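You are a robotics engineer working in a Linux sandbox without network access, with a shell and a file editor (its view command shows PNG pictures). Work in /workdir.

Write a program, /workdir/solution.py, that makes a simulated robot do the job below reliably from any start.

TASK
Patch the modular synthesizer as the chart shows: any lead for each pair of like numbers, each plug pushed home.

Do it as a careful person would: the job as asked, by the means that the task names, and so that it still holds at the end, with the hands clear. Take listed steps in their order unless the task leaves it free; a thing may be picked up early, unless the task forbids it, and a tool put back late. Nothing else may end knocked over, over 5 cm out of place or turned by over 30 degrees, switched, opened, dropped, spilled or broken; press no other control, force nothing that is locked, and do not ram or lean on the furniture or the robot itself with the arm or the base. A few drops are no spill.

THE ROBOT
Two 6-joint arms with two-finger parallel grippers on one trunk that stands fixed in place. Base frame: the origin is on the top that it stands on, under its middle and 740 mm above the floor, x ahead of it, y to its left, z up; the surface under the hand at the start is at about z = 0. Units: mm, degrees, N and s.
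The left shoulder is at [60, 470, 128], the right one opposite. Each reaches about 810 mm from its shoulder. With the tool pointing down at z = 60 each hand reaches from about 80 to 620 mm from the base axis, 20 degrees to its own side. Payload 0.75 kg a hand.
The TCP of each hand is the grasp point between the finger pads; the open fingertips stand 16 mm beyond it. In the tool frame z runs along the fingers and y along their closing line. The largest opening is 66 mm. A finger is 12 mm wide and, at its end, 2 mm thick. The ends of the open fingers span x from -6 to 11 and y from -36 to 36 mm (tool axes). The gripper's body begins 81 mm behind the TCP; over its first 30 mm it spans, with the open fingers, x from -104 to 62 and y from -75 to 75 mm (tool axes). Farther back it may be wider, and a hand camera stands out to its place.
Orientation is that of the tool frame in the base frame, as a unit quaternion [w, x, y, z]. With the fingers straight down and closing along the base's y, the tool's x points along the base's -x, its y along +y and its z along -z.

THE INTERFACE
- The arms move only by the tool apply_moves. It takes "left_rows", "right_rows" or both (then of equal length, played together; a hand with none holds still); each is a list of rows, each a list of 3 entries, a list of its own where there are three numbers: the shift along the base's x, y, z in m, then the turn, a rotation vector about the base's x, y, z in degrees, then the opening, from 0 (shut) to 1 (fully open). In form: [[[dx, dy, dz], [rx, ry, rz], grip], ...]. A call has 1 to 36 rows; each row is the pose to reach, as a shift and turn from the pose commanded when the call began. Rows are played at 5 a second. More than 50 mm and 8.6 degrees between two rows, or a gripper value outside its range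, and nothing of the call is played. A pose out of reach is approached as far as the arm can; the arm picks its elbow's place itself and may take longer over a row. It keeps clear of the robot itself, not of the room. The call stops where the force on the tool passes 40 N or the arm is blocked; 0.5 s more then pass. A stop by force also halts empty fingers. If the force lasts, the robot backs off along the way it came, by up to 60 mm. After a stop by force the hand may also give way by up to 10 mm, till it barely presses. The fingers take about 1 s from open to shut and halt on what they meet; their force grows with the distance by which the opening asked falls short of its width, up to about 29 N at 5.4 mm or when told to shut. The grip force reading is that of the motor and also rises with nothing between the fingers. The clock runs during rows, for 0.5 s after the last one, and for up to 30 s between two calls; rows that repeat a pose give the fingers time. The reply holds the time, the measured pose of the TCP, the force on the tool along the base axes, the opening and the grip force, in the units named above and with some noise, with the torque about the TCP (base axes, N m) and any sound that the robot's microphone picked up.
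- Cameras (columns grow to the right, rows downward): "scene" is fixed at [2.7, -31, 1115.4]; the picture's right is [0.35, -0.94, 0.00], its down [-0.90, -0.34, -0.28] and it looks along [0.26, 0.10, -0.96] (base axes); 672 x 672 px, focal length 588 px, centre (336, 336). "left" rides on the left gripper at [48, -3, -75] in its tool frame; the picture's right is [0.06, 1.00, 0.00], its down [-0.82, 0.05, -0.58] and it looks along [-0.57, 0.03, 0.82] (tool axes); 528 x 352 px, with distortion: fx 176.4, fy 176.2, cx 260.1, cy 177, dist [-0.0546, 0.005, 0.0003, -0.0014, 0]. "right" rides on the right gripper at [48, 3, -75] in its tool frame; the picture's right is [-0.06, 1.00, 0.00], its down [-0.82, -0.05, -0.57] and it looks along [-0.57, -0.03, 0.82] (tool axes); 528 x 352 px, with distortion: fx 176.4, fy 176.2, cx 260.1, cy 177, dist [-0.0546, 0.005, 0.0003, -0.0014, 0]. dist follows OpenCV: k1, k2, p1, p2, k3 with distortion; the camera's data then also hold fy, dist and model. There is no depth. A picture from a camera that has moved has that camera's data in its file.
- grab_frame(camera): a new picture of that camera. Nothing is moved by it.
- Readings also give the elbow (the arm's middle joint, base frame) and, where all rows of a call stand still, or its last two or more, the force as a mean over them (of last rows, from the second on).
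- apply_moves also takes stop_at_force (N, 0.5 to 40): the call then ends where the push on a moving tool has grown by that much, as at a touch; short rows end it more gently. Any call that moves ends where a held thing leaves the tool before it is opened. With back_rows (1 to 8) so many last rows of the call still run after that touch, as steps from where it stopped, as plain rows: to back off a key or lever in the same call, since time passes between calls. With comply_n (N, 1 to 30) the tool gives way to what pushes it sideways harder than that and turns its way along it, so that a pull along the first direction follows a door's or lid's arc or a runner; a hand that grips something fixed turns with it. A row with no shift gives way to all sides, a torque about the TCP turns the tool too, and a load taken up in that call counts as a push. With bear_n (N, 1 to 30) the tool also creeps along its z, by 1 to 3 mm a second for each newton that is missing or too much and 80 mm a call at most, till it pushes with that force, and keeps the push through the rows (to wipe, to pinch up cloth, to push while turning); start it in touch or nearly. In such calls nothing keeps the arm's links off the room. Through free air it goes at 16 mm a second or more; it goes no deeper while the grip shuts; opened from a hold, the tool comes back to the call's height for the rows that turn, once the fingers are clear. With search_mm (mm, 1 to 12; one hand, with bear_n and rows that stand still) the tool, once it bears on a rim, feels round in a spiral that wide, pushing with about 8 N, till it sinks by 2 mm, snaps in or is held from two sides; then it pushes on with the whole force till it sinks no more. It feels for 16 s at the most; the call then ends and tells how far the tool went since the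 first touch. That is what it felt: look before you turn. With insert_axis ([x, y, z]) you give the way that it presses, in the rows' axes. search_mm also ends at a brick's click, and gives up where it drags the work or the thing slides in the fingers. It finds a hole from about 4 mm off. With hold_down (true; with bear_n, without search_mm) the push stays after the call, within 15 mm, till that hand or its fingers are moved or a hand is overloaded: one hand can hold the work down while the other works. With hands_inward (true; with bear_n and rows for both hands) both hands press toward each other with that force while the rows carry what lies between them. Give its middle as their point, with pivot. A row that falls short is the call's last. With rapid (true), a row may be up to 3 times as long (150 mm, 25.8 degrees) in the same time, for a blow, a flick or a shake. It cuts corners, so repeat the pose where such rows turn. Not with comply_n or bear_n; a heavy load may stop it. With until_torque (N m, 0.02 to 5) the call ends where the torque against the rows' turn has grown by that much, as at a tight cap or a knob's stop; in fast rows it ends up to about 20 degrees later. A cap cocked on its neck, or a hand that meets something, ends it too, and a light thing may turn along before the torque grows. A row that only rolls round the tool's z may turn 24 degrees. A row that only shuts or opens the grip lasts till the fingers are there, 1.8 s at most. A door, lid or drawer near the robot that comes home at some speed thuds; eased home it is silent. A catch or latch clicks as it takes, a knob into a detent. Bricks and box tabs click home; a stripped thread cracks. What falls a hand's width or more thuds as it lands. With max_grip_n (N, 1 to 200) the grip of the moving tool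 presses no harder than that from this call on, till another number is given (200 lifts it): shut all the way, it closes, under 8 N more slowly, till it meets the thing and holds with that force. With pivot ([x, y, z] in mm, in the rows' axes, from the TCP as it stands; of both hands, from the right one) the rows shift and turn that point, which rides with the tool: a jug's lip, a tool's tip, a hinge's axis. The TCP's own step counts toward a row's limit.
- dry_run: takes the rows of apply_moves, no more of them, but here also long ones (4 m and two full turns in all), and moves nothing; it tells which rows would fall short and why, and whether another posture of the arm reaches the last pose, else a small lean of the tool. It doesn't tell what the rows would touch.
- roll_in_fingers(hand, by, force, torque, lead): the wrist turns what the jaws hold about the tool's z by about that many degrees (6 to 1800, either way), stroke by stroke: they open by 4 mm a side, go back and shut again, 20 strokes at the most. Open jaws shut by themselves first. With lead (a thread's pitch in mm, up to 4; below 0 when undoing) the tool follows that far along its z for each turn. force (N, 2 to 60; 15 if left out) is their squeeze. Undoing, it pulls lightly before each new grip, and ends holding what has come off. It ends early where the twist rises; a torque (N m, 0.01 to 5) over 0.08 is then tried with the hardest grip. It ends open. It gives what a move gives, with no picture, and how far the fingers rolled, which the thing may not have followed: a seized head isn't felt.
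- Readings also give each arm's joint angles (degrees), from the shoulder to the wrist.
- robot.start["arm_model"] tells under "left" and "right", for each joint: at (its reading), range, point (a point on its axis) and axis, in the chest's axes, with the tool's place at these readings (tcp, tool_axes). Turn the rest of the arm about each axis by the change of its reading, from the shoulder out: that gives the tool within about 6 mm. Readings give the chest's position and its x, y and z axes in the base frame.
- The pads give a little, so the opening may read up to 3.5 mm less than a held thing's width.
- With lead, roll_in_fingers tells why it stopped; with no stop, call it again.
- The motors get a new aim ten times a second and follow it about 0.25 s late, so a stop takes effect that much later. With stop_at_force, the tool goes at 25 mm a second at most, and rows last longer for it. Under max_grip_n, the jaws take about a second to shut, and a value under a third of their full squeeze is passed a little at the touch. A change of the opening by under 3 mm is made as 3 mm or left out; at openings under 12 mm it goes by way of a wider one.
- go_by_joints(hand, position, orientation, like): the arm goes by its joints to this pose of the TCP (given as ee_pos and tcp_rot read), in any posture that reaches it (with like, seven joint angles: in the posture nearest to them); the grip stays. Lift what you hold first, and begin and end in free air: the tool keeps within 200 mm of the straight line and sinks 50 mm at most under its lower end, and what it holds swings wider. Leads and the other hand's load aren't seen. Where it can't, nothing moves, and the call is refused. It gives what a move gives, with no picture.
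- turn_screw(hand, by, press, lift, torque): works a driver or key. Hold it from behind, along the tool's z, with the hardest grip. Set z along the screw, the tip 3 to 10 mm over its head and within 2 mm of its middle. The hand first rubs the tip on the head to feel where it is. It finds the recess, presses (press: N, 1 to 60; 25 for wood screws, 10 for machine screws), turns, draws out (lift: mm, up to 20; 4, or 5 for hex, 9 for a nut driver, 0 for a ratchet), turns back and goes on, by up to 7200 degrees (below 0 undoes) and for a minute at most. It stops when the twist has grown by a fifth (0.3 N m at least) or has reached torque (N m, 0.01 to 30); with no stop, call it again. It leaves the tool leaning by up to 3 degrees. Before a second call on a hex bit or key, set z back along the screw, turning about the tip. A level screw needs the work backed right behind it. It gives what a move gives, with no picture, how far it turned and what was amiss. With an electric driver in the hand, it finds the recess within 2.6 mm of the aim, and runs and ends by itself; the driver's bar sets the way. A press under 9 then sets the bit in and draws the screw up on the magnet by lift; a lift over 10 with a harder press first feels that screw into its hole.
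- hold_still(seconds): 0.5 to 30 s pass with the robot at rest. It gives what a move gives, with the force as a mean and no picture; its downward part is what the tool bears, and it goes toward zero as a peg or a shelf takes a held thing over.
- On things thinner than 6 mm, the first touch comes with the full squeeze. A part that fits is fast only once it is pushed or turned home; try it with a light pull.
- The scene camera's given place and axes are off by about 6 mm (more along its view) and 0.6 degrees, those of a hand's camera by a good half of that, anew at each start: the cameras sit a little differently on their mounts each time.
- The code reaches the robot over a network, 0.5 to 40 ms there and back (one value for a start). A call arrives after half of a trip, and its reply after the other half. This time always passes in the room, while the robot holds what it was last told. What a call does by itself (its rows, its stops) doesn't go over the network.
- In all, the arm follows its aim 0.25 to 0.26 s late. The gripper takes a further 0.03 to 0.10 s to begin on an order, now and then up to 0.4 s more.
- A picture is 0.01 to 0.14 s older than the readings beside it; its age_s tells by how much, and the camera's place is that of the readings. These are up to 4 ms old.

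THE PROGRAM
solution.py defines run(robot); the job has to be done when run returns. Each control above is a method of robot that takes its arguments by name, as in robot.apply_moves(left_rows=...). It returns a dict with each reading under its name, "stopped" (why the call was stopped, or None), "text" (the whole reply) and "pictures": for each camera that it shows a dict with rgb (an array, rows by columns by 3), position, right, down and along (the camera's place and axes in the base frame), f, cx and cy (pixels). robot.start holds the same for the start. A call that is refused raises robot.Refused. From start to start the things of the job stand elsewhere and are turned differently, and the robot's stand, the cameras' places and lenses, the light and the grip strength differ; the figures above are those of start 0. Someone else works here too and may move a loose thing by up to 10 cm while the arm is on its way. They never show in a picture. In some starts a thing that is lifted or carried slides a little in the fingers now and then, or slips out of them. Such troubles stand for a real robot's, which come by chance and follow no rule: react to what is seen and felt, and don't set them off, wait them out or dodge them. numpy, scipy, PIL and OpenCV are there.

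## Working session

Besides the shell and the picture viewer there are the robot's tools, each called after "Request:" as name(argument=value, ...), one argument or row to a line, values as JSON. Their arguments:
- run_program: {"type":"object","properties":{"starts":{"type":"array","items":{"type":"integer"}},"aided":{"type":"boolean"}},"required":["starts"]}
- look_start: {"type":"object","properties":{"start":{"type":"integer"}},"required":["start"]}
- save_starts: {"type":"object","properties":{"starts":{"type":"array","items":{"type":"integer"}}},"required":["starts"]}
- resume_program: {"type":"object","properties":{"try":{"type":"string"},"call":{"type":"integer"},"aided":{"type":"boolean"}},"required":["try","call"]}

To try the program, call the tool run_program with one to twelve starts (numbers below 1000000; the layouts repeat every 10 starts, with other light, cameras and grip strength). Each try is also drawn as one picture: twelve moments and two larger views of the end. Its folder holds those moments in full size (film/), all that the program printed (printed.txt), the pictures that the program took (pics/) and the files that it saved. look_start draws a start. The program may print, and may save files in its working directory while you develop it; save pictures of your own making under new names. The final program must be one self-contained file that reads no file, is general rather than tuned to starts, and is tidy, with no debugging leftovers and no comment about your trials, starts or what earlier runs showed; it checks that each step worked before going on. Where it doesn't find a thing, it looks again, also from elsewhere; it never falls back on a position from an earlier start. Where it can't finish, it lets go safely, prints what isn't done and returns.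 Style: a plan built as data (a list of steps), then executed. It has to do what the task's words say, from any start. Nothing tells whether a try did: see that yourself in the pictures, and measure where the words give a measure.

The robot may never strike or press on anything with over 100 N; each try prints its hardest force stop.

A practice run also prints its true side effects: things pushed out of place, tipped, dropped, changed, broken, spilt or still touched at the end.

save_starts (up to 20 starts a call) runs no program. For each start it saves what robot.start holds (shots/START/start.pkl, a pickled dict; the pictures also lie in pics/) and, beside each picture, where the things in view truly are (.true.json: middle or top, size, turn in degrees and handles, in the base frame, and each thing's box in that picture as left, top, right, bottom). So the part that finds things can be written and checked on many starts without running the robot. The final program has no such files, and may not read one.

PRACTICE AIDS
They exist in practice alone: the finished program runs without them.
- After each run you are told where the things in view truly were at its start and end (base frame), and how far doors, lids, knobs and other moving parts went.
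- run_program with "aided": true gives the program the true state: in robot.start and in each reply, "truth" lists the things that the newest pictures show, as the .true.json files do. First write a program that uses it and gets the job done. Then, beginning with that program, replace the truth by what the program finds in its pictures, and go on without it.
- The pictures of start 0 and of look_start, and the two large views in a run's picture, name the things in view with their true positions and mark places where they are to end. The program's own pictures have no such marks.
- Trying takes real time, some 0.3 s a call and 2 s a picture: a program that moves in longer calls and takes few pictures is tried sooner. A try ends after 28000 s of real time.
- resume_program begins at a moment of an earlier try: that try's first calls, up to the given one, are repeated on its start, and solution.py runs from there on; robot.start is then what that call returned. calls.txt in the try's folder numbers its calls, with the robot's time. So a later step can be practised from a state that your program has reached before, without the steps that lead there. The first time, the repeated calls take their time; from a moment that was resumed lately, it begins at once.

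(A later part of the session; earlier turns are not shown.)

```bash
cd /workdir && cat src/70_job.py dev/p11.py src/05_dev.py
```

```text
# ---------------------------------------------------------------- the job

FINGER_CORNERS = np.array([[-3.3, 0, 16], [8.7, 0, 16]])    # in the tool's frame
PICK_ALONG = -3.0                    # where on a lying plug the fingers come down
STANCES = [(-1, -38), (-1, -33), (-1, -18), (-1, 0), (1, 0), (1, 20)]    # heading toward cord or tip, and tilt
HOLD = np.array([2.7, 0, 7.0])       # the point of the tool that takes a hanging plug ...
HOLD_ALONG = -5.0                    # ... and the place on the plug that it takes
HOLD_TILT = 52.0                     # the tool's tilt when it holds a plug upright
INWARD = 60.0                        # how far the hands head toward each other when they share a lead
HANG = 300.0                         # how far one plug hangs under the other

# Stations for the left arm; the right arm has them mirrored.
PARK = (260, 300, 230, 0, 0)
TABLE_VIEWS = [(160, 220, 160, -10, 0), (270, 300, 160, -10, 0), (360, 340, 160, -10, 10),
               (450, 380, 160, -10, 20), (520, 400, 150, -10, 25)]
SEARCH_VIEWS = [(290, 60, 165, 0, -10), (320, 0, 200, 0, -10), (240, 20, 180, 0, -5), (280, 130, 190, 0, -10)]
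PANEL_VIEWS = [(70, 110, 70, 0, -25), (20, 60, 60, -30, 0), (0, 20, 90, -80, 5), (20, 40, 75, -50, 45),
               (20, 110, 75, -25, 45), (0, -40, 50, 0, 50), (0, 90, 100, -70, 30), (20, 120, 130, 0, 0),
               (20, 150, 90, 50, -30), (0, 150, 80, 90, -40), (0, 170, 140, 80, -20)]
CHART_VIEWS = [(350, 0, 255, 0, 65), (300, 40, 260, 0, 68), (380, -30, 250, -5, 65), (260, 0, 270, 0, 65)]


def mirrored(arm, view):
    x, y, z, heading, tilt = view
    return np.array([x, arm.sense * y, z, arm.sense * heading, tilt, 0.0])


def slant(plug):
    """The angle between a plug, given in the tool's frame, and the fingers."""
    return np.degrees(np.arctan2(plug.axis[0], plug.axis[2]))


class Job:
    """What is known of the desk, and the things that the robot can do there."""

    def __init__(self, robot):
        self.robot = robot
        self.arms = {side: Arm(robot, side) for side in SIDES}
        self.panel = self.chart = None
        self.sightings, self.pairs, self.seated = [], [], set()
        self.held = {}          # for each arm, the plug that it holds upright, in the tool's frame
        self.tone = None        # of the lead in hand
        self.views = [(arm, view) for view in TABLE_VIEWS for arm in self.arms.values()]

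    def other(self, arm):
        return next(a for a in self.arms.values() if a is not arm)

    @property
    def table(self):
        return self.panel.p[2] - CASE_HEIGHT

    def off_things(self, points):
        return np.minimum(off_case(self.panel, points), off_chart(self.chart, points))

    def room_along(self, arm, stations):
        """The least room between the hand and the things on the desk, on its way through stations."""
        q = arm.route(stations)
        if q is None:
            return -np.inf
        poses = arm.model.true_pose(q[1:])
        return self.off_things(poses.p[:, None] + HAND @ np.swapaxes(poses.axes, 1, 2)).min()

    # ------------------------------------------------------------ looking round

    def park(self):
        travel({arm: [mirrored(arm, PARK)] for arm in self.arms.values()})

    def sight_jacks(self, picture, found):
        """Add a sighting of the jacks, and fit the arms and the panel anew."""
        found = found and sharpen(picture, self.panel or level_fit(JACKS[found[0]], picture.on_level(found[1], 48)), *found)
        if not found:
            return False
        self.sightings.append((picture, *found))
        self.panel, misfits = adjust({side: arm.model for side, arm in self.arms.items()},
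                                     self.panel or level_fit(JACKS[found[0]], picture.on_level(found[1], 48)), self.sightings)
        trace('calib', len(found[0]), misfits.max(), self.panel.p)    #DEV
        return True

    def get_bearings(self, side):
        """Find the synthesizer, and learn from views of its jacks where this hand truly is."""
        arm = self.arms[side]
        for view in SEARCH_VIEWS:
            arm.go(mirrored(arm, view), rest=2)
            picture = arm.look()
            if self.sight_jacks(picture, find_jacks(picture, 48)):
                break
        else:
            raise Setback('the synthesizer is not to be seen')
        for view in PANEL_VIEWS:
            station = mirrored(arm, view)
            station[:3] = self.panel.out(station[:3])
            if arm.reaches(station):
                arm.go(station, rest=2)
                picture = arm.look()
                self.sight_jacks(picture, measure_jacks(picture, self.panel, 12))
        arm.go(mirrored(arm, PARK))

    def read_chart(self):
        for view, arm in itertools.product(CHART_VIEWS, self.arms.values()):
            arm.go(mirrored(arm, (290, 200, 240, 0, 15)), mirrored(arm, view), rest=2)
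            picture = arm.look()
            arm.go(mirrored(arm, (290, 200, 240, 0, 15)), mirrored(arm, PARK))
            found = find_chart(picture, self.table)
            pairs = found and like_numbers(picture, *found)
            if pairs:
                self.chart = found[0]
                self.pairs = sorted(pairs, key=lambda p: (sum(k >= COLUMNS for k in p), abs(JACKS[p[0], 1] - JACKS[p[1], 1])))
                return
        raise Setback('the chart cannot be read')

    # ------------------------------------------------------------ fetching a lead

    def plugs_on_table(self, picture, least):
        plane = grid(np.arange(-60, 200, 2.0), np.arange(-200, 200, 2.0), self.table + RADIUS) + picture.frame.p * [1, 1, 0]
        plugs = []
        for plug in lying_plugs(picture, plane, least):
            line_of_sight = np.linspace(plug.centre, picture.frame.p, 40)
            if self.off_things(line_of_sight).min() > 2 and off_robot(plug.centre) > 0:
                plugs.append(plug)
        return plugs

    def stances(self, plug, height=0.0):
        """Stations for taking a lying plug, the best first: slanted, it can go into a jack as it is held."""
        for bank, (way, tilt) in itertools.product((0, -10, 10, -20, 20), STANCES):
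            lowest = FINGER_CORNERS[np.argmin(FINGER_CORNERS @ attitude(0, tilt)[2])]
            place = np.r_[plug.at(PICK_ALONG)[:2], self.table + height + abs(bank) / 8]
            yield station_for(place, lowest, bearing(way * plug.axis), tilt, bank)

    def way_down(self, arm, station):
        """Stations from where the hand is, down to one near the table; None if there is no room or no reach."""
        here, station = arm.station(), arm.station(pose_at(station))
        over = station - np.r_[30 * attitude(*station[3:])[:, 2], 0, 0, 0]
        if self.room_along(arm, [over, over, station]) < 5 or not arm.model.admits(pose_at(station)):
            return None
        turned = np.r_[here[:3], station[3], 0, 0]
        for way in ([over], [turned, np.r_[over[:2], 150, over[3:]], over], [turned, np.r_[here[:2], 80, over[3:]], over]):
            if self.room_along(arm, [here, *way, station]) > 5:
                return way + [station]
        return None

    def fetch(self):
        """Find a free lead and take one of its plugs."""
        for _ in range(len(self.views)):
            arm, view = self.views[0]
            travel({arm: [mirrored(arm, view)], self.other(arm): [mirrored(self.other(arm), PARK)]}, rest=2)
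            plugs = self.plugs_on_table(arm.look(), 0.42)
            trace('plugs', *[np.r_[p.centre[:2], p.merit] for p in plugs])    #DEV
            for plug in sorted(plugs, key=lambda p: p.centre[0] / 300 - p.merit):
                if self.pick(arm, plug):
                    return arm
            self.views.append(self.views.pop(0))
        raise Setback('no free lead is to be seen')

    def pick(self, arm, plug):
        """Look at a plug from close by and take it. Tells whether that worked."""
        def first_way(height):
            ways = (self.way_down(arm, station) for station in self.stances(plug, height))
            return next((way for way in ways if way and arm.may(*way)), None)

        back, way = [arm.station()], first_way(0)
        if way is None:
            return False
        arm.go(*way[:-1], rest=2)
        back += way[:-1]
        picture = arm.look()
        plug = fit_plug([picture], plug, UP, (1, 1, 100))
        trace('pick', plug.merit, plug.centre, clutter(picture, plug.at(PICK_ALONG), bearing(plug.axis)), way[-1][3:])    #DEV
        way = plug.merit > 0.3 and first_way(0)
        if not way:
            arm.go(*back[::-1])
            return False
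        arm.opening = 19
        down = [way[-1] + np.r_[z * UP, 0, 0, 0] for z in (14, 10, 7, 5, 3.5)]
        arm.go(*way[:-1], down[0], rest=3)
        for _ in range(3):
            trace('over', (arm.station()[:3] - way[-1][:3]) @ spin(2, way[-1][3]))    #DEV
            if norm((arm.station() - down[0])[:2]) < 1.5:
                break
            arm.go(down[0], rest=1)
        arm.go(*down[1:], rest=2)
        trace('near', arm, (arm.station()[:3] - way[-1][:3]) @ spin(2, way[-1][3]))    #DEV
        arm.feel_down(np.zeros(3), way[-1][2] - 3, min(arm.force[2], 3) + 3)
        trace('down', arm, (arm.station()[:3] - way[-1][:3]) @ spin(2, way[-1][3]))    #DEV
        arm.grip(0)
        trace('shut', arm, (arm.station()[:3] - way[-1][:3]) @ spin(2, way[-1][3]))    #DEV
        plug.centre[2] += arm.pose.p[2] - way[-1][2]
        plug = plug.carried(arm.pose.inverse())
        self.held[arm], self.tone = Plug(plug.centre * [1, 0, 1], plug.axis * [1, 0, 1], plug.tone), plug.tone
        arm.go(*(back + way[:-1])[::-1], rest=1)
        self.check_hold(arm, arm.look())
        return True

    # ------------------------------------------------------------ a plug for each hand

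    def hanging_place(self, arm):
        """Where this hand takes a hanging plug."""
        return np.array([165.0, -50.0 * arm.sense, self.panel.p[2] + 105])

    def aloft(self, arm, drop):
        """The station from which the far plug of the lead in this hand hangs at the hanging place."""
        heading = -INWARD * arm.sense
        return station_for(self.hanging_place(self.other(arm)) + drop * UP - 55 * level(heading), HOLD, heading, 35)

    def beside(self, arm, place, ahead=0, aside=0, above=0, swing=0, tilt=HOLD_TILT):
        """A station near a hanging plug."""
        heading = -(INWARD + swing) * arm.sense
        return station_for(place + spin(2, heading) @ [ahead, aside * arm.sense, above], HOLD, heading, tilt)

    def calm(self, arm, place):
        """Let the lead that hangs about there lean on a finger, which stops its swing."""
        by = functools.partial(self.beside, arm, place)
        arm.go(by(-60, 0, 60), by(15, 0, 60), by(15, 55, 30), rest=4)
        arm.go(by(10, 12, 25), by(-10, 0, 18), pace=0.2)

    def close_in(self, arm, place):
        """Bring the open fingers round the plug that hangs about there. Returns it, and whether it hangs still."""
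        heading, views = -INWARD * arm.sense, []

        def see(near, reach):
            picture = arm.look()
            seen = hanging_plug(picture, near, reach, self.tone)
            if seen is None:
                raise Setback('no plug is seen hanging')
            views.append((picture.frame.p, seen))
            return seen

        around = [self.beside(arm, place, -50, 0, 0, swing, 32) for swing in (0, 45)]
        arm.go(*around, rest=2)
        see(place, 56)
        arm.go(around[0], self.beside(arm, place, -30, 0, 5), rest=2)
        see(place, 46)
        plug, _ = triangulate(views)
        trace('hangs', plug.centre - self.hanging_place(arm), np.degrees(plug.axis @ spin(2, heading))[:2], _, truly(plug))    #DEV
        if norm(plug.centre - place) > 45:
            return plug, False
        for _ in range(3):
            x, y, z = plug.axis @ spin(2, heading)
            tilt, bank = HOLD_TILT + np.degrees(np.arcsin(x)), np.degrees(np.arctan2(y, -z))
            arm.go(station_for(plug.at(HOLD_ALONG), HOLD, heading, np.clip(tilt, 46, 75), np.clip(bank, -8, 8)), pace=0.5, rest=2)
            off = arm.pose.into(plug.at(HOLD_ALONG)) - HOLD
            if norm(off * [1, 0.5, 1]) < 2.5:
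                break
        see(plug.centre, 30)
        plug, doubt = triangulate(views)
        trace('servo', off, doubt, truly(plug))    #DEV
        return plug, doubt < 1.5

    def take_hanging(self, arm):
        """Take the hanging plug so that it can be put in upright."""
        place = self.hanging_place(arm)
        for _ in range(4):
            self.calm(arm, place)
            plug, still = self.close_in(arm, place)
            if still:
                arm.grip(0)
                if 6 < arm.width < 11:
                    plug = plug.carried(arm.pose.inverse())
                    self.held[arm] = Plug(plug.centre * [1, 0, 1], plug.axis * [1, 0, 1], plug.tone)
                    self.check_hold(arm, arm.look())
                    return
                arm.grip(FULL_OPENING)
            place = place + np.clip(plug.centre - place, -30, 30) * 0.7
        raise Setback('the hanging plug was not caught')

    def check_hold(self, arm, picture):
        """Measure anew how the plug sits in the fingers."""
        was, camera = self.held[arm], arm.model.camera()
        if not 6 < arm.width < 11:
            raise Setback('a plug has slipped out')
        plug = fit_plug([picture.placed(camera)], was, unit(was.at(BODY) - camera.p), (100, 1, 100))
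        trace('hold', plug.merit, plug.at(HOLD_ALONG) - HOLD, plug.centre - was.centre, slant(plug), plug.axis[1], arm.width, truly(plug.carried(arm.pose)))    #DEV
        note('hold', (picture.n, was.centre, was.axis, plug.centre, plug.axis, self.tone))    #DEV
        self.held[arm] = plug

    def share(self, first):
        """From a lead held by one plug, to one of its plugs upright in each hand."""
        second = self.other(first)
        top = self.aloft(first, HANG)
        travel({first: [mirrored(first, (270, 250, 380, -50, 0)), mirrored(first, (185, 165, top[2], -INWARD, 28)), top],
                second: [mirrored(second, PARK), mirrored(second, (230, 170, 230, -30, 15)), mirrored(second, (170, 80, 220, -55, 35))]})
        self.take_hanging(second)
        snap(self, 'one')    #DEV
        half_way = {arm: mirrored(arm, (170, 90, 315, -INWARD + 10, 42)) for arm in (first, second)}
        if not 44 < slant(self.held[first]) < 59:
            travel({first: [half_way[first], station_for(self.hanging_place(first) + 30 * UP, HOLD, -INWARD * first.sense, 65)],
                    second: [half_way[second], self.aloft(second, HANG)]})
            first.grip(FULL_OPENING)
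            self.take_hanging(first)
        travel({arm: [half_way[arm]] for arm in half_way})
        snap(self, 'both')    #DEV

    # ------------------------------------------------------------ plugging in

    def over_jack(self, arm, place, heading):
        """The station that holds this hand's plug upright with its tip at a place."""
        plug = self.held[arm]
        return station_for(place, plug.at(TIP), heading, slant(plug))

    def heading_for(self, arm, place, skew):
        """A heading that much askew to the rows, or as near to that as the arm reaches with its wrist well bent."""
        for tried in sorted(range(-19, 46, 4), key=lambda angle: abs(angle - skew)):
            heading = bearing(self.panel.axes[:, 0]) - tried * arm.sense
            q = arm.model.joints_for(pose_at([self.over_jack(arm, place + z * UP, heading) for z in (110, -25)]))
            if q[:, 4].min() > 25 and arm.model.margins(q).min() > 1:
                return heading
        raise Setback('a jack is out of reach')

    def feel_for_jack(self, arm, place, heading):
        """Dip the plug at the likeliest spot, again and again, till its tip sinks in."""
        frame, tip = Frame(place, spin(2, heading)), self.held[arm].at(TIP)
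        spots = grid(np.arange(-8, 8.1, 0.5), np.arange(-4, 4.1, 0.5))
        likeliest, untried = np.zeros(3), np.ones(spots.shape[:2])
        for _ in range(10):
            chance = untried * (1 + norm((spots - likeliest) / [3.0, 1.5, 1]) ** 2) ** -2.5
            aim = spots.reshape(-1, 3)[ndi.gaussian_filter(chance, 2).argmax()]
            arm.take_aim(tip, frame.out(aim), 3, 0.5)
            arm.lower(tip, max(frame.into(arm.pose.out(tip))[2] - 2.5, 1.8))
            arm.feel_down(tip, place[2] - 4.5, 6)
            landed = frame.into(arm.pose.out(tip))
            trace('peck', aim[:2], landed, arm.force)    #DEV
            note('peck', (arm.look().n, place, heading, landed, arm.force))    #DEV
            if landed[2] < -3:
                return
            # A tip that lands late is nearer to the camera than was thought.
            sight = frame.into(arm.pose.out(arm.model.camera().p)) - landed
            likeliest[0] = np.clip(0.8 * landed[2] * sight[0] / sight[2], -5, 5)
            untried *= 1 - 0.9 * np.exp(-(norm((spots - landed)[..., :2]) / 1.4) ** 4)
            arm.lower(tip, -8)
        raise Setback('the plug does not find its jack')

    def plug_in(self, arm, jack, heading):
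        place = self.panel.out(JACKS[jack])
        arm.go(self.over_jack(arm, place + (12 if jack < COLUMNS else 9) * UP, heading), rest=2)
        picture = arm.look()
        self.check_hold(arm, picture)
        note('hover', (picture.n, jack, self.held[arm].centre, self.held[arm].axis))    #DEV
        indices, pixels = measure_jacks(picture, self.panel, 5, [jack])
        if len(indices):
            trace('jack', picture.on_level(pixels[0], place[2]) - place)    #DEV
            place = picture.on_level(pixels[0], place[2])
        tip = self.held[arm].at(TIP)
        self.feel_for_jack(arm, place, heading)
        axes, sideways = arm.pose.axes, np.zeros(3)
        for force in (12, 20, 26, 30, 33, 35, 35):
            arm.press(Frame(arm.pose.out(HOLD) - axes @ HOLD, axes), sideways - force * UP, self.held[arm].at(BODY))
            sideways += 0.5 * arm.force * [1, 1, 0]
            trace('push', force, (arm.pose.out(tip) - place) @ spin(2, heading), arm.force, arm.reply.get('heard'), truly(self.held[arm].carried(arm.pose), arm))    #DEV
            if 'snap' in arm.reply.get('heard', ''):
                break
            if norm((arm.pose.out(tip) - place)[:2]) > 8:
                raise Setback('the plug has tipped over')
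        arm.press(arm.pose, np.zeros(3), HOLD, rows=2)
        arm.grip(22)
        del self.held[arm]
        arm.go(arm.station() + np.r_[20 * UP - 25 * level(heading), 0, 0, 0], rest=1)
        picture = arm.look()
        note('seated', (picture.n, jack))    #DEV
        plug = fit_plug([picture], Plug(place + 13 * UP, -UP), level(heading), (20, 20, 20))
        trace('seated', jack, plug.merit, plug.centre - place, truly(plug))    #DEV
        self.seated.add(jack)

    def patch(self, pair):
        """Put the two plugs in hand into a pair of jacks, and lay the cord to the back."""
        ends = list(zip(self.arms.values(), sorted(pair, key=lambda k: -JACKS[k, 1])))
        (a, j), (b, k) = sorted(ends, key=lambda end: (end[1] >= COLUMNS, -end[0].sense * JACKS[end[1], 1]))
        first, second = self.panel.out(JACKS[[j, k]])
        wait = self.panel.out([JACKS[k, 0] + 30, JACKS[j, 1] + b.sense * max(175, abs(JACKS[j, 1] - JACKS[k, 1])), 0])
        heading = {a: self.heading_for(a, first, 5), b: self.heading_for(b, second, 5)}
        aside = self.heading_for(b, wait, 21)
        trace('patch', j, k, bearing(self.panel.axes[:, 0]), heading[a], heading[b], aside)    #DEV
        travel({a: [self.over_jack(a, first + z * UP, heading[a]) for z in (110, 50)],
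                b: [self.over_jack(b, wait + z * UP, aside) for z in (110, 70)]})
        self.plug_in(a, j, heading[a])
        self.leave(a)
        b.go(self.over_jack(b, second + 60 * UP, heading[b]))
        self.plug_in(b, k, heading[b])
        self.leave(b)
        scene(self)    #DEV

    def leave(self, arm):
        up = arm.station() + np.r_[90 * UP, 0, 0, 0]
        arm.go(up)
        arm.opening = FULL_OPENING
        arm.go(mirrored(arm, (250, 170, 230, 0, 15)), mirrored(arm, PARK))

def run(robot):
    try:
        if '_SNAP' in globals(): job=restore(robot)
        else:
            note_start(robot)
            job=Job(robot); job.park()
            for s in SIDES: job.get_bearings(s)
            job.read_chart(); snap(job,'chart')
        for pair in [p for p in job.pairs if p[0] not in job.seated]:
            if len(job.held)<2: job.share(job.fetch())
            job.patch(pair); snap(job,'done')
    except Setback as e: trace('SETBACK',e); print(e)
    finally: dump()
import pickle, time, sys
_T = {'log': [], 'pics': [], 'notes': {}, 't0': time.time()}
def _fmt(a):
    import numpy as np
    if hasattr(a, 'side') and hasattr(a, 'reply'):
        return f"{a.side} t={a.reply['time']:.1f} at {np.round(a.station(),1).tolist()} F {a.force.tolist()} w {a.width}"
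    if isinstance(a, np.ndarray): return str(np.round(a, 2).tolist())
    if isinstance(a, (float, np.floating)): return f'{a:.2f}'
    return str(a)
def trace(*a):
    line = ' '.join(_fmt(x) for x in a)
    if a[0] == 'play':
        _T['calls'] = _T.get('calls', 0) + (a[1].reply is not _T.get('reply'))
        _T['reply'] = a[1].reply
        extra = [l for l in a[1].reply['text'].split('\n') if not l.startswith(('left_', 'right_', 'chest', 'time', 'stops so far')) and 'joints allow' not in l]
        line = f"  #{_T['calls']} " + line + (' !! ' + ' | '.join(extra) if extra else '')
    _T['log'].append(line)
def keep(picture, arm):
    import copy
    _T['calls'] = _T.get('calls', 0) + 1
    picture.n = len(_T['pics'])
    _T['pics'].append(dict(rgb=picture.rgb, lens=picture.lens, dist=picture.dist, p=picture.frame.p, axes=picture.frame.axes, q=picture.q, side=picture.side,
        width=picture.width, raw=(picture.raw.p, picture.raw.axes), tool=(arm.pose.p, arm.pose.axes), who=sys._getframe(2).f_code.co_name, call=_T['calls'], truth=_T.get('truth')))
    _T['log'].append(f"  #{_T['calls']} pic {picture.n} {picture.side} {_T['pics'][-1]['who']}")
def note(k, v):
    _T['notes'].setdefault(k, []).append(v)
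def dump():
    import cv2
    open('trace.txt', 'w').write('\n'.join(_T['log']) + '\n')
    pics = [dict(p, rgb=cv2.imencode('.png', p['rgb'])[1]) for p in _T['pics']]
    pickle.dump(dict(pics=pics, notes=_T['notes']), open('log.pkl', 'wb'))
def _pack(x):
    import numpy as np
    n = type(x).__name__
    if n == 'Arm': return ('@arm', x.side)
    if n in ('Frame', 'Plug'): return ('@' + n, _pack(x.__dict__))
    if isinstance(x, np.ndarray): return ('@arr', x.tolist(), str(x.dtype))
    if isinstance(x, dict): return ('@dict', [(_pack(k), _pack(v)) for k, v in x.items()])
    if isinstance(x, (list, tuple, set)): return ('@' + n, [_pack(v) for v in x])
    return x.item() if isinstance(x, np.generic) else x
def _unpack(x, job):
    import numpy as np
    if not isinstance(x, tuple): return x
    k = x[0][1:]
    if k == 'arm': return job.arms[x[1]]
    if k in ('Frame', 'Plug'):
        o = globals()[k].__new__(globals()[k]); o.__dict__.update(_unpack(x[1], job)); return o
    if k == 'arr': return np.array(x[1], x[2])
    if k == 'dict': return {_unpack(a, job): _unpack(b, job) for a, b in x[1]}
    return {'list': list, 'tuple': tuple, 'set': set}[k](_unpack(v, job) for v in x[1])
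def snap(job, label):
    d = {k: v for k, v in job.__dict__.items() if k not in ('robot', 'arms', 'sightings') and not callable(v)}
    arms = {s: (a.model.errors, a.command, a.opening) for s, a in job.arms.items()}
    note('snap', (_T.get('calls', 0), label, _pack((d, arms))))
    trace('SNAP', _T.get('calls', 0), label)
def restore(robot):
    robot.start = {**robot.start, **_START}
    job = Job(robot)
    d, arms = _unpack(_SNAP[2], job)
    job.__dict__.update(d)
    for s, (e, c, o) in arms.items():
        job.arms[s].model.errors, job.arms[s].command, job.arms[s].opening = e, c, o
    _T['calls'] = _SNAP[0]
    return job
def note_start(robot):
    import numpy as np
    def plain(x):
        return {k: plain(v) for k, v in x.items()} if isinstance(x, dict) else np.asarray(x).tolist()
    st = robot.start
    note('start', {'arm_model': plain(st['arm_model']), 'pictures': {s: plain(dict(st['pictures'][s], rgb=[[[0, 0, 0]]])) for s in ('left', 'right')}})
def watch(job, n=3):
    if not _T.get('watch'): return
    out = []
    for i in range(n):
        r = job.robot.hold_still(seconds=0.85); _T['calls'] += 1
        out.append([t['centre'] for t in r['truth'] if 'plug' in t['name'] and t['centre'][2] > 90])
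    trace('watch', out)
def scene(job):
    job.robot.grab_frame(camera='scene'); _T['calls'] += 1
def truly(plug, arm=None):
    import numpy as np
    truth = arm.reply.get('truth') if arm else _T.get('truth')
    near = [t for t in truth or [] if 'plug' in t['name'] and np.linalg.norm(t['centre'] - plug.at(2)) < 20]
    return 'T ' + ' '.join(f"{t['name'][:3]} {np.round(t['centre'] - plug.at(2)).astype(int).tolist()} z{t['centre'][2]:.0f} tilt {t.get('tilt')}/{np.degrees(np.arccos(-plug.axis[2])):.0f}" for t in near) if near else ''
```

```bash
cd /workdir && cat src/50_plugs.py src/60_room.py
```

```text
# ---------------------------------------------------------------- seeing plugs

# A plug is measured from the middle of its body: along it toward the tip, and across it.
BODY, RADIUS, TIP, RELIEF = 13.0, 5.0, 27.0, -23.0
ON_PLUG = [[(s, t) for s in (-10, 0, 10)] for t in (0, -3.2, 3.2)] + [[(-17, 0), (-22, 0), (-28, 0)]]
OFF_PLUG = ([[(s, t) for s in (-9, 0, 9)] for t in (-8, 8)]
            + [[(-20, -6.2), (-20, 6.2), (-30, -5.5), (-30, 5.5)], [(18, -4), (18, 4), (20, 0), (25, 0), (31, 0)]])
PATTERN = np.concatenate(ON_PLUG + OFF_PLUG)
PARTS = np.cumsum([len(part) for part in ON_PLUG + OFF_PLUG])


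class Plug:
    """Where a plug is, which way it points, its colour, and how plainly it was seen."""

    def __init__(self, centre, axis, tone=None, merit=0.0):
        self.centre, self.axis, self.tone, self.merit = np.array(centre, float), unit(axis), tone, merit

    def at(self, along):
        return self.centre + self.axis * along

    def carried(self, frame):
        return Plug(frame.out(self.centre), frame.axes @ self.axis, self.tone, self.merit)


def in_sight(picture, points):
    """Whether points are in the picture and not behind the fingers."""
    eye = picture.tool.into(picture.frame.p)
    sight = picture.tool.into(points) - eye
    crossing = eye + sight * (7 - eye[0]) / np.minimum(sight[..., :1], -1e-3)
    return picture.shows(points, 4) & ((crossing[..., 2] > 23) | (np.abs(crossing[..., 1]) < picture.width / 2 - 1))


def likeness(picture, centres, axes):
    """How much the picture looks like a plug at each of those places, and the tone that it would have."""
    across = unit(np.cross(axes, centres - picture.frame.p))
    points = centres[:, None] + axes[..., None, :] * PATTERN[:, :1] + across[:, None] * PATTERN[:, 1:]
    seen = picture.sample(points, picture.tones)
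    tone = seen[:, :PARTS[2]].mean(1)
    apart = norm(seen - tone[:, None])
    contrast = np.median(apart[:, PARTS[3]:], axis=1)
    same = np.exp(-((apart + 0.02) / (0.7 * contrast[:, None] + 1e-3)) ** 3)
    middle, one, other, tail, left, right, neck, ahead = (part.mean(1) for part in np.split(same, PARTS[:-1], axis=1))
    merit = middle * one * other * (0.3 + 0.7 * tail) * (1 - 0.7 * left) * (1 - 0.7 * right) * (1 - neck) * (1 - ahead)
    return merit * picture.shows(points).all(1), tone


def spot_plugs(picture, plane, axes, least=0.45):
    """Plugs whose middles lie on a plane (a grid of points 2 mm apart), pointing along one of the axes."""
    image = picture.sample(plane, cv2.blur(picture.rgb, (3, 3)))
    odd = (norm(tone_of(image) - tone_of(cv2.medianBlur(image, 21))) > 0.09) & in_sight(picture, plane)
    odd &= np.cumsum(odd).reshape(odd.shape) < 30000
    if not odd.any():
        return []
    merits = np.zeros(odd.shape + (len(axes),), np.float32)
    merits[odd] = np.array([likeness(picture, plane[odd], axis)[0] for axis in axes]).T
    best = merits.max(2)
    tops = (best == ndi.maximum_filter(best, 7)) & (best > least)
    if not tops.any():
        return []
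    centres, axes = plane[tops], axes[merits[tops].argmax(1)]
    merit, tone = likeness(picture, centres, axes)
    return sorted(map(Plug, centres, axes, tone, merit), key=lambda plug: -plug.merit)


def rim(picture, centre, axis):
    """Points of a plug's outline as that camera sees it, and the way outward at each."""
    sight = centre - picture.frame.p
    across = unit(np.cross(axis, sight))
    points, outward = [], []
    for sign in (-1, 1):
        for along, radius in [(s, RADIUS) for s in (-10, -6, -2, 2, 6, 10)] + [(-18, 3.1), (-21, 2.8)]:
            points.append(centre + axis * along + across * sign * radius)
            outward.append(across * sign)
        for end, t in ((1, 2.6), (1, 3.6), (-1, 4.2)):
            view = unit(sight + axis * end * BODY) @ axis
            bulge = np.sqrt((RADIUS ** 2 - t ** 2) * view ** 2 / (1 - view ** 2))
            points.append(centre + axis * end * (BODY + bulge) + across * sign * t)
            outward.append(axis * end)
    return np.array(points), np.array(outward)


def fit_plug(pictures, plug, fixed=(0, 0, 0), straightness=(1.0, 1.0, 1.0)):
    """The plug, moved till its outline fits the pictures, but not along the fixed direction; weights tie its axis."""
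    steps = np.arange(-3, 3.01, 0.2)
    x = np.zeros(6)
    for reach in (2.5, 1.5, 1.0):
        edges = []
        for picture in pictures:
            centre, axis = plug.centre + x[:3], unit(plug.axis + x[3:])
            points, outward = rim(picture, centre, axis)
            seen = picture.sample(points[:, None] + outward[:, None] * steps[:, None], picture.tones, cv2.INTER_CUBIC)
            apart = norm(seen - likeness(picture, centre[None], axis)[1])
            slope = ndi.gaussian_filter1d(apart, 1.5, axis=1, order=1).clip(0) ** 3 * np.exp(-(steps / reach) ** 4)
            shift = (slope @ steps) / (slope.sum(1) + 1e-12)
            strength = np.cbrt(slope.sum(1))
            edges.append((unit(points + outward * shift[:, None] - picture.frame.p),
                          np.minimum(strength / (np.median(strength) + 1e-9), 1)))

        def residuals(y):
            parts = [0.02 * y[:3], [10 * y[:3] @ fixed], y[3:] * straightness]
            for picture, (rays, weights) in zip(pictures, edges):
                points, outward = rim(picture, plug.centre + y[:3], unit(plug.axis + y[3:]))
                parts.append(((unit(points - picture.frame.p) - rays) * outward).sum(1) * picture.lens[0, 0] * weights)
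            return np.concatenate(parts)

        x = least_squares(residuals, x, loss='soft_l1', f_scale=0.3, x_scale=[1] * 3 + [0.05] * 3, ftol=1e-3).x
    centre, axis = plug.centre + x[:3], unit(plug.axis + x[3:])
    merits, tones = zip(*[likeness(picture, centre[None], axis) for picture in pictures])
    return Plug(centre, axis, tones[-1][0], float(np.mean(merits)))


def lying_plugs(picture, plane, least):
    """The plugs that lie level on a plane, the plainest first."""
    spotted = spot_plugs(picture, plane, level(np.arange(0, 360, 12.0)), 0.6 * least)[:14]
    plugs = [fit_plug([picture], plug, UP, (1, 1, 100)) for plug in spotted]
    plugs = [p for p in plugs if p.merit > least and in_sight(picture, np.array([p.at(TIP), p.at(RELIEF)])).all()]
    return sorted(plugs, key=lambda plug: -plug.merit)


def hanging_plug(picture, near, reach, tone):
    """The plug of about that tone which hangs within reach of a place; or None."""
    ahead = unit((near - picture.frame.p) * [1, 1, 0])
    across = np.cross(UP, ahead)
    axes = unit(np.arange(-0.3, 0.31, 0.1)[:, None] * across - UP)
    upright = grid(np.arange(-reach, reach, 2.0), np.arange(-reach, reach, 2.0)) @ np.array([UP, across, ahead])
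    spotted = [plug for scale in 1.15 ** np.arange(-3, 4)
               for plug in spot_plugs(picture, picture.frame.p + scale * (near - picture.frame.p) + upright, axes, 0.15)]

    def worth(plug):
        return plug.merit * np.exp(-(norm((plug.tone - tone)[1:]) / (0.4 + 0.5 * norm(tone[1:]))) ** 2)

    plugs = [fit_plug([picture], plug, straightness=(8, 8, 8)) for plug in sorted(spotted, key=worth)[-6:]]
    best = max(plugs, key=worth, default=None)
    trace('hanging', *([worth(best), best.merit, best.centre - near] if best else []))    #DEV
    return best if best and worth(best) > 0.3 else None


def triangulate(views):
    """A hanging plug from views (camera's place, plug) that tell neither its distance nor its lean along the line of sight.

    Also returns how far the views disagree.
    """
    eyes = np.array([eye for eye, _ in views])
    rays = unit([plug.centre - eye for eye, plug in views])
    across = np.eye(3) - rays[:, None] * rays[..., None]
    centre = np.linalg.solve(across.sum(0), np.einsum('nij,nj->i', across, eyes))
    normals = unit(np.cross(rays, [plug.axis for _, plug in views]))
    lean = np.linalg.solve(normals[:, :2].T @ normals[:, :2] + 0.005 * np.eye(2), normals[:, :2].T @ normals[:, 2])
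    return Plug(centre, np.r_[lean, -1], views[-1][1].tone), norm(np.cross(rays, centre - eyes)).max()


def clutter(picture, place, way):
    """How much of the room that the fingers need on both sides of a place is taken up by other things."""
    frame = Frame(place, spin(2, way))
    ground = np.median(picture.sample(frame.out(grid(np.arange(-30, 31, 3.0), np.arange(-30, 31, 3.0))), picture.tones), axis=(0, 1))
    room = picture.sample(frame.out(grid(np.arange(-12, 9.0), np.r_[-13:-7.0, 8:14.0])), picture.tones)
    return float((norm((room - ground)[..., 1:]) > 0.17).mean())


# ---------------------------------------------------------------- keeping clear

def box_points(low, high):
    """Points all over the faces of a box."""
    spans = [np.linspace(a, b, int((b - a) / 18) + 2) for a, b in zip(low, high)]
    points = np.array(list(itertools.product(*spans)))
    return points[((points == low) | (points == high)).any(1)]


# Fingers, rails, motor and the two camera brackets, in the tool's frame.
HAND = np.vstack([box_points((-4, -16, -2), (9, 16, 10)), box_points((-9, -38, -30), (12, 38, -20)),
                  box_points((-14, -62, -65), (14, 62, -45)), box_points((-30, -75, -115), (30, 75, -78)),
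                  box_points((-35, -35, -235), (35, 35, -115)), box_points((-104, -26, -135), (-30, 26, -90)),
                  box_points((30, -15, -95), (63, 15, -62))])


def off_case(panel, points):
    """How far points are, at least, from the synthesizer with its knobs."""
    x, y, z = np.moveaxis(panel.into(points), -1, 0)
    return np.max([x - CASE_BACK, CASE_FRONT - x, np.abs(y) - CASE_HALF_WIDTH, z - np.where(x > 45, 18, 4)], axis=0)


def off_chart(chart, points):
    """How far points are, at least, from the chart with its stand."""
    x, y, z = np.moveaxis(chart.into(points), -1, 0)
    return np.max([x - CHART_LENGTH, np.abs(y) - CHART_HALF_WIDTH, z], axis=0)


def off_robot(points):
    """How far points of the table are from the feet of the robot's pole and arms."""
    x, y = points[..., 0], np.abs(points[..., 1])
    return np.minimum(np.hypot(x, y) - 60, np.maximum(x - 165, 360 - y))
```

```bash
cd /workdir && cat src/30_panel.py src/40_chart.py; cat mk.sh res.sh tl.sh; cat dev/dv.py dev/last.py dev/lay.py; nproc
```

```text
# ---------------------------------------------------------------- the synthesizer

# The panel's frame lies on its face, amid the jacks: x toward the knobs, y to the left.
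COLUMNS = 10
JACK_PITCH, ROW_PITCH = 32.0, 40.0
JACKS = np.array([[x, ((COLUMNS - 1) / 2 - i) * JACK_PITCH, 0]
                  for x in (ROW_PITCH / 2, -ROW_PITCH / 2) for i in range(COLUMNS)])
CASE_FRONT, CASE_BACK, CASE_HALF_WIDTH, CASE_HEIGHT = -50.0, 102.0, 173.0, 52.0
KNOB_ROW = 64.0
MODULE_COLOURS = np.array([[205, 170, 40], [120, 180, 140], [215, 135, 85], [125, 160, 210], [200, 195, 200]], float)


def disc_filter(step):
    """Answers to the dark disc round a jack."""
    t = np.arange(-9, 9.01, step)
    r = np.hypot(*np.meshgrid(t, t))
    disc, around = (r > 3.5) & (r < 6.3), (r > 6.7) & (r < 9)
    return (around / around.sum() - disc / disc.sum()).astype(np.float32)


def find_jacks(picture, height):
    """Find the grid of jacks anywhere in a picture: their indices and pixels, or None."""
    plane = grid(np.arange(60, 520.0), np.arange(-340, 340.0), height)
    image = picture.sample(plane)
    score = cv2.filter2D(np.log(image.max(2).astype(np.float32) + 30), -1, disc_filter(1))
    score[ndi.minimum_filter(image.max(2), 17) == 0] = 0
    spots = np.argwhere((score == ndi.maximum_filter(score, 15)) & (score > 0.2))
    spots = spots[np.argsort(-score[tuple(spots.T)])[:45]]
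    flat, layout = spots @ [1, 1j], JACKS[:, :2] @ [1, 1j]
    smooth = cv2.blur(image, (7, 7)) + 1.0
    wanted = np.repeat(MODULE_COLOURS / MODULE_COLOURS.sum(1, keepdims=True), 2, axis=0)
    design = np.c_[JACKS[:, :2], np.ones(len(JACKS))]
    probes = (np.array([-42, -6, 36, KNOB_ROW, 80])[:, None] + ROW_PITCH / 2) / ROW_PITCH
    best, found, seen = 16.0, None, set()
    for a, b in itertools.permutations(flat, 2):
        scale = (b - a) / (1j * JACK_PITCH)
        if not (0.8 < abs(scale) < 1.2 and abs(np.angle(scale)) < 1.0):
            continue
        for anchor in layout:
            guess = a + (layout - anchor) * scale
            for _ in range(3):
                gaps = np.abs(guess[:, None] - flat)
                hit, nearest = gaps.min(1) < 7, gaps.argmin(1)
                if min(hit[:COLUMNS].sum(), hit[COLUMNS:].sum()) < 2:
                    break
                guess = design @ np.linalg.lstsq(design[hit], flat[nearest[hit]], rcond=None)[0]
            else:
                key = tuple(np.where(hit, nearest, -1))
                if key in seen:
                    continue
                seen.add(key)
                at = guess[COLUMNS:] + (guess[:COLUMNS] - guess[COLUMNS:]) * probes
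                colour = smooth[np.clip(at.real.astype(int), 0, plane.shape[0] - 1),
                                np.clip(at.imag.astype(int), 0, plane.shape[1] - 1)]
                value = colour.max(2)
                like = np.exp(-(norm(colour / colour.sum(2, keepdims=True) - wanted) / 0.08) ** 2) * (value > 50)
                merit = (hit * np.tile(like[1], 2)).sum() + like[[0, 2, 4]].sum() + ((value[3] < 0.6 * value[2]) * like[2]).sum()
                if merit > best:
                    best, found = merit, (np.flatnonzero(hit), picture.pixel(plane[tuple(spots[nearest[hit]].T)]))
    return found


def measure_jacks(picture, panel, reach, among=range(len(JACKS))):
    """Indices and exact pixels of the free jacks that lie within reach of where they are expected."""
    step, disc = 0.25, disc_filter(0.25)
    offsets = np.arange(-reach - 9, reach + 9.01, step)
    value = picture.rgb.max(2).astype(np.float32)
    indices, pixels = [], []
    for k in among:
        sight = panel.out(JACKS[k]) - picture.frame.p
        if -sight[2] / (sight @ sight) < 0.0018 or not picture.shows(panel.out(JACKS[k] + grid([-7, 7], [-7, 7]))).all():
            continue
        patch = picture.sample(panel.out(JACKS[k] + grid(offsets, offsets)), value, cv2.INTER_CUBIC)
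        bright = np.percentile(patch, 90) + 1
        top = peak(cv2.matchTemplate(patch, disc, cv2.TM_CCORR) / bright)
        if top is None or top[1] < 0.25:
            continue
        i, j = np.round(top[0]).astype(int)
        if np.percentile(patch[i:i + len(disc), j:j + len(disc)][disc > 0], 5) > 0.4 * bright:
            indices.append(k)
            pixels.append(picture.pixel(panel.out(JACKS[k] + np.r_[top[0] * step - reach, 0])))
    return np.array(indices, int), np.array(pixels).reshape(-1, 2)


def resect(picture, points, pixels, stiffness=0.01):
    """The picture, placed so that those points fall on those pixels."""
    def moved(x):
        return picture.placed(Frame(picture.frame.p + x[:3], turn(x[3:]) @ picture.frame.axes))

    fit = least_squares(lambda x: np.r_[(moved(x).pixel(points) - pixels).ravel(), x * stiffness],
                        np.zeros(6), loss='soft_l1', f_scale=0.5)
    return moved(fit.x)


def sharpen(picture, panel, indices, pixels):
    """From some roughly found jacks to all that can be measured exactly; None if they don't fit the grid."""
    for reach in (5, 2, None):
        if len(indices) < 5 or np.ptp(JACKS[indices, 0]) == 0:
            return None
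        picture = resect(picture, panel.out(JACKS[indices]), pixels)
        if reach:
            indices, pixels = measure_jacks(picture, panel, reach)
    good = norm(picture.pixel(panel.out(JACKS[indices])) - pixels) < 0.5
    return (indices[good], pixels[good]) if good.sum() >= max(5, 0.7 * len(good)) else None


def level_fit(local, world):
    """The level frame that best takes the local points to the others."""
    a, b = local - local.mean(0), world - world.mean(0)
    axes = spin(2, np.degrees(np.angle(np.sum((b[:, :2] @ [1, 1j]) * (a[:, :2] @ [1, -1j])))))
    return Frame(world.mean(0) - axes @ local.mean(0), axes)


def adjust(models, panel, sightings):
    """Fit both arms' errors and the panel's place to all sightings (picture, indices, pixels) of the jacks.

    Returns the panel and each sighting's misfit in pixels.
    """
    size = len(ERROR_SIZES)

    def misfits(x):
        frame, result = Frame(x[:3], spin(2, x[3])), [None] * len(sightings)
        for k, (side, model) in enumerate(models.items()):
            model.errors = x[4 + k * size:4 + (k + 1) * size].copy()
            own = [n for n, s in enumerate(sightings) if s[0].side == side]
            if own:
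                cameras = model.true_pose(np.array([sightings[n][0].q for n in own])) @ model.camera()
                for n, p, axes in zip(own, cameras.p, cameras.axes):
                    picture, indices, pixels = sightings[n]
                    result[n] = picture.image_of((frame.out(JACKS[indices]) - p) @ axes) - pixels
        return frame, result

    def residuals(x):
        off = np.concatenate(misfits(x)[1])
        return np.r_[(off / (1 + norm(off)[:, None] ** 2) ** 0.25).ravel(),
                     x[4:] / np.tile(ERROR_SIZES, len(models)), (x[2] - CASE_HEIGHT) / 15]

    start = np.concatenate([panel.p, [bearing(panel.axes[:, 0])]] + [model.errors for model in models.values()])
    frame, result = misfits(least_squares(residuals, start, method='lm', ftol=1e-3).x)
    return frame, np.array([norm(off).mean() for off in result])


# ---------------------------------------------------------------- the chart

# The chart's frame lies amid its lower edge: x up its face, y to the left.
CHART_SLOPE, CHART_LENGTH, CHART_HALF_WIDTH = 60.0, 305.0, 210.0
CIRCLES = np.array([[x, ((COLUMNS - 1) / 2 - i) * 40.1, 0] for x in (217, 150) for i in range(COLUMNS)])


def ring_filter(step):
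    """Answers to a white circle with a dark rim."""
    t = np.arange(-18, 18.01, step)
    r = np.hypot(*np.meshgrid(t, t))
    white, rim = (r > 11.5) & (r < 14.5), (r > 15.8) & (r < 17.8)
    return (white / white.sum() - rim / rim.sum()).astype(np.float32)


def chart_frame(x):
    return Frame(x[..., :3], spin(2, x[..., 3]) @ spin(1, -x[..., 4]))


def find_chart(picture, table):
    """The chart's frame and the exact places of its circles, or None if they don't all show."""
    white = np.log(picture.rgb.min(2).astype(np.float32) + 20)
    plane = chart_frame(np.array([picture.frame.p[0] + 250, 0, table, 0, CHART_SLOPE]))
    face = picture.sample(plane.out(grid(np.arange(340.0), np.arange(-420, 420.0))), white)
    score = np.max([cv2.filter2D(face, -1, ring_filter(18 / n)) for n in (14, 16, 18, 20, 23)], axis=0)
    score = ndi.maximum_filter(score.clip(0, 0.5), 5)
    eye, best = plane.into(picture.frame.p), (0, None)
    for yaw in range(-30, 31, 2):
        feet = grid(np.arange(-110, 110.0, 4), np.arange(-170, 170.0, 4)).reshape(-1, 3) + plane.p
        sight = plane.into(feet[:, None] + CIRCLES @ (spin(2, yaw) @ plane.axes).T) - eye
        at = eye[:2] - sight[..., :2] * eye[2] / sight[..., 2:] + [0, 420]
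        merit = ndi.map_coordinates(score, np.moveaxis(at, -1, 0), order=0).mean(1)
        best = max(best, (merit.max(), np.r_[feet[merit.argmax()], yaw, CHART_SLOPE]), key=lambda b: b[0])
    x = best[1]
    if x is None:
        return None
    for reach in (7, 3):
        offsets = np.arange(-reach - 18, reach + 18.01, 0.5)
        frame, places = chart_frame(x), []
        for circle in CIRCLES:
            patch = picture.sample(frame.out(circle + grid(offsets, offsets)), white)
            top = peak(cv2.matchTemplate(patch, ring_filter(0.5), cv2.TM_CCORR))
            if top is None or top[1] < 0.06:
                return None
            places.append(frame.out(circle + np.r_[top[0] * 0.5 - reach, 0]))
        pixels = picture.pixel(places)
        x = least_squares(lambda y: np.r_[(picture.pixel(chart_frame(y).out(CIRCLES)) - pixels).ravel(),
                                          0.2 * (y[4] - CHART_SLOPE)], x, loss='soft_l1').x
    if norm(picture.pixel(chart_frame(x).out(CIRCLES)) - pixels).max() > 2.5:
        return None
    return chart_frame(x), np.array(places)


def like_numbers(picture, chart, places):
    """The pairs of circles that hold the same number, or None if that isn't plain."""
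    offsets = np.arange(-14, 14.01, 0.5)
    square, grey = grid(offsets, offsets) @ chart.axes.T, picture.rgb.mean(2).astype(np.float32)
    inside = np.hypot(*np.meshgrid(offsets, offsets)) < 13.5
    glyphs = []
    for place in places:
        patch = picture.sample(place + square, grey, cv2.INTER_CUBIC)
        ink = ((1 - patch / np.percentile(patch[inside], 85)) * inside).astype(np.float32)
        glyphs.append(cv2.GaussianBlur(ink, (0, 0), 1.5) - 0.8 * cv2.GaussianBlur(ink, (0, 0), 6))
    like = np.array([[cv2.matchTemplate(np.pad(a, 3), b, cv2.TM_CCORR_NORMED).max() for b in glyphs] for a in glyphs])
    np.fill_diagonal(like, -1)
    mates = like.argmax(1)
    ranked = np.sort(like, axis=1)
    trace('glyphs', ranked[:, -1].min(), (ranked[:, -1] - ranked[:, -2]).min())    #DEV
    if (mates[mates] != np.arange(len(mates))).any() or ranked[:, -1].min() < 0.85:
        return None
    return [(a, int(b)) for a, b in enumerate(mates) if a < b]
#!/bin/bash
# mk.sh dev-main...
cd /workdir && cat src/05_dev.py src/[1-7]*.py "$@" > solution.py && python3 -c "import runpy; runpy.run_path('solution.py')"
#!/bin/bash
# res.sh RUN CALL main.py : build a solution that resumes from a snapshot
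cd /workdir && python3 - "$1" "$2" > dev/_res.py <<'P'
import pickle,sys,glob,numpy as np
run=glob.glob(f'runs/{sys.argv[1]}*')[0]
N=pickle.load(open(run+'/log.pkl','rb'))['notes']
print('_START =',N['start'][0])
print('_SNAP =',[s for s in N['snap'] if s[0]==int(sys.argv[2])][-1])
print("note('start',_START)")
P
./mk.sh dev/_res.py $3
#!/bin/bash
# tl.sh RUN pattern [width]: compact trace lines
grep -E "$2" /workdir/runs/$1*/trace.txt | tr -d '[],' | sed -E 's/([0-9]\.[0-9])[0-9] /\1 /g' | cut -c1-${3:-130}
import glob, pickle, sys, os
for _f in ['src/05_dev.py']+sorted(glob.glob('src/[1-9]*.py')): exec(compile(open(_f).read(),_f,'exec'))
np.set_printoptions(precision=2,suppress=True,linewidth=200)
def load(run):
    run=glob.glob(f'runs/{run}*')[0]
    L=pickle.load(open(f'{run}/log.pkl','rb')); out=[]
    for n,d in enumerate(L['pics']):
        p=Picture.__new__(Picture); p.__dict__.update(d); p.rgb=cv2.imdecode(d['rgb'],1); p.frame=Frame(d['p'],d['axes']); p.tool=Frame(*d['tool']); p.n=n; out.append(p)
    return out,L['notes']
def save(f,im): cv2.imwrite(f,im[...,::-1] if im.ndim==3 else im)
def tile(ims,cols,f='v/m.png',labels=None):
    h=max(i.shape[0] for i in ims); w=max(i.shape[1] for i in ims)
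    W=np.zeros((h*((len(ims)+cols-1)//cols),w*min(cols,len(ims)),3),np.uint8)
    for k,i in enumerate(ims):
        i=np.ascontiguousarray(i if i.ndim==3 else np.dstack([i]*3))
        if labels is not None: cv2.putText(i,str(labels[k]),(3,14),0,.45,(0,255,255),1)
        W[h*(k//cols):h*(k//cols)+i.shape[0],w*(k%cols):w*(k%cols)+i.shape[1]]=i
    save(f,W)
def zoom(im,s): return cv2.resize(im,None,fx=s,fy=s,interpolation=cv2.INTER_CUBIC if s>1 else cv2.INTER_AREA)
def upright(p,J,w=22,lo=-8,hi=62,st=.14):
    d=unit((J-p.frame.p)*[1,1,0]); s=np.cross(d,UP)
    zs=np.arange(hi,lo,-st); xs=np.arange(-w,w,st)
    im=p.sample(J+zs[:,None,None]*UP+xs[None,:,None]*s,how=cv2.INTER_CUBIC)
    im=np.ascontiguousarray((255*(im/255.)**.55).astype(np.uint8))
    for z in range(0,hi,5): cv2.line(im,(0,int((hi-z)/st)),(8 if z%10 else 16,int((hi-z)/st)),(255,0,0))
    return im
def snapshot(N,call=None):
    class J: pass
    j=J(); j.arms={'left':'left','right':'right'}
    s=[s for s in N['snap'] if call is None or s[0]<=call][-1]
    j.__dict__.update(_unpack(s[2],j)[0]); j.models=_unpack(s[2],j)[1]; return j
def marked(p,pts,crop=(60,210,185,335),s=4):
    im=zoom(p.rgb[crop[0]:crop[1],crop[2]:crop[3]],s)
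    for group,col in zip(pts,[(0,255,255),(255,255,0),(255,0,255),(0,255,0)]):
        for uv in p.pixel(np.array(group).reshape(-1,3)): cv2.circle(im,tuple(np.round(((uv-[crop[2],crop[0]])+.5)*s-.5).astype(int).tolist()),1,col,-1)
    return im[::-1,::-1]
if __name__=='__main__':
    os.path.exists("v/m.png") and os.remove("v/m.png")
    P,N=load(sys.argv[1]); mode,cols,sc=sys.argv[2],int(sys.argv[3]),float(sys.argv[4]); ids=[]
    for a in sys.argv[5:]:
        if a[0].isalpha(): ids+=[p.n for p in P if p.who==a]
        elif '-' in a: x,y=a.split('-'); ids+=list(range(int(x),min(int(y)+1,len(P))))
        else: ids.append(int(a))
    crop={'f':np.s_[:,:],'h':np.s_[:230,70:450],'c':np.s_[60:210,185:335]}[mode]
    tile([zoom(P[i].rgb[crop][::-1,::-1],sc) for i in ids],cols,labels=[f'{i} {P[i].side[0]} {P[i].who}' for i in ids])
import sys; sys.path.insert(0,'dev')
from dv import *
# last.py mode cols scale who n run...
mode,cols,sc,who,n=sys.argv[1],int(sys.argv[2]),float(sys.argv[3]),sys.argv[4],int(sys.argv[5]); ims=[];lab=[]
os.path.exists("v/m.png") and os.remove("v/m.png")
crop={'f':np.s_[:,:],'h':np.s_[:230,70:450],'c':np.s_[60:210,185:335]}[mode]
for r in sys.argv[6:]:
    for p in [p for p in load(r)[0] if who in ('any',p.who)][-n:]:
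        ims.append(zoom(p.rgb[crop][::-1,::-1],sc)); lab.append(f'{r[4:]} {p.n} {p.who}')
tile(ims,cols,labels=lab)
import sys; sys.path.insert(0,'dev')
from kin import *
def layout(s):
    f=f'dev/_lay{s}.pkl'
    job=Job(R)
    if not os.path.exists(f):
        P,N=load(f'015_start{s}'); job.panel=Frame(*N['calib'][0]['panel'])
        ch=[find_chart(p,job.table) for p in P if p.who=='chart']; ch=[c for c in ch if c]
        job.chart=ch[0][0]; plugs=[]
        for p in P:
            if p.who=='scan':
                for g in job.plugs_on_table(p,0.42):
                    if all(norm(g.centre-c)>9 for c,a,t in plugs): plugs.append((g.centre,g.axis,g.tone))
        pickle.dump(((job.panel.p,job.panel.axes),(job.chart.p,job.chart.axes),plugs),open(f,'wb'))
    a,b,plugs=pickle.load(open(f,'rb')); job.panel=Frame(*a); job.chart=Frame(*b)
    return job,sorted([Plug(*p) for p in plugs],key=lambda p:(p.centre[1]<0,p.centre[0]))
2
```

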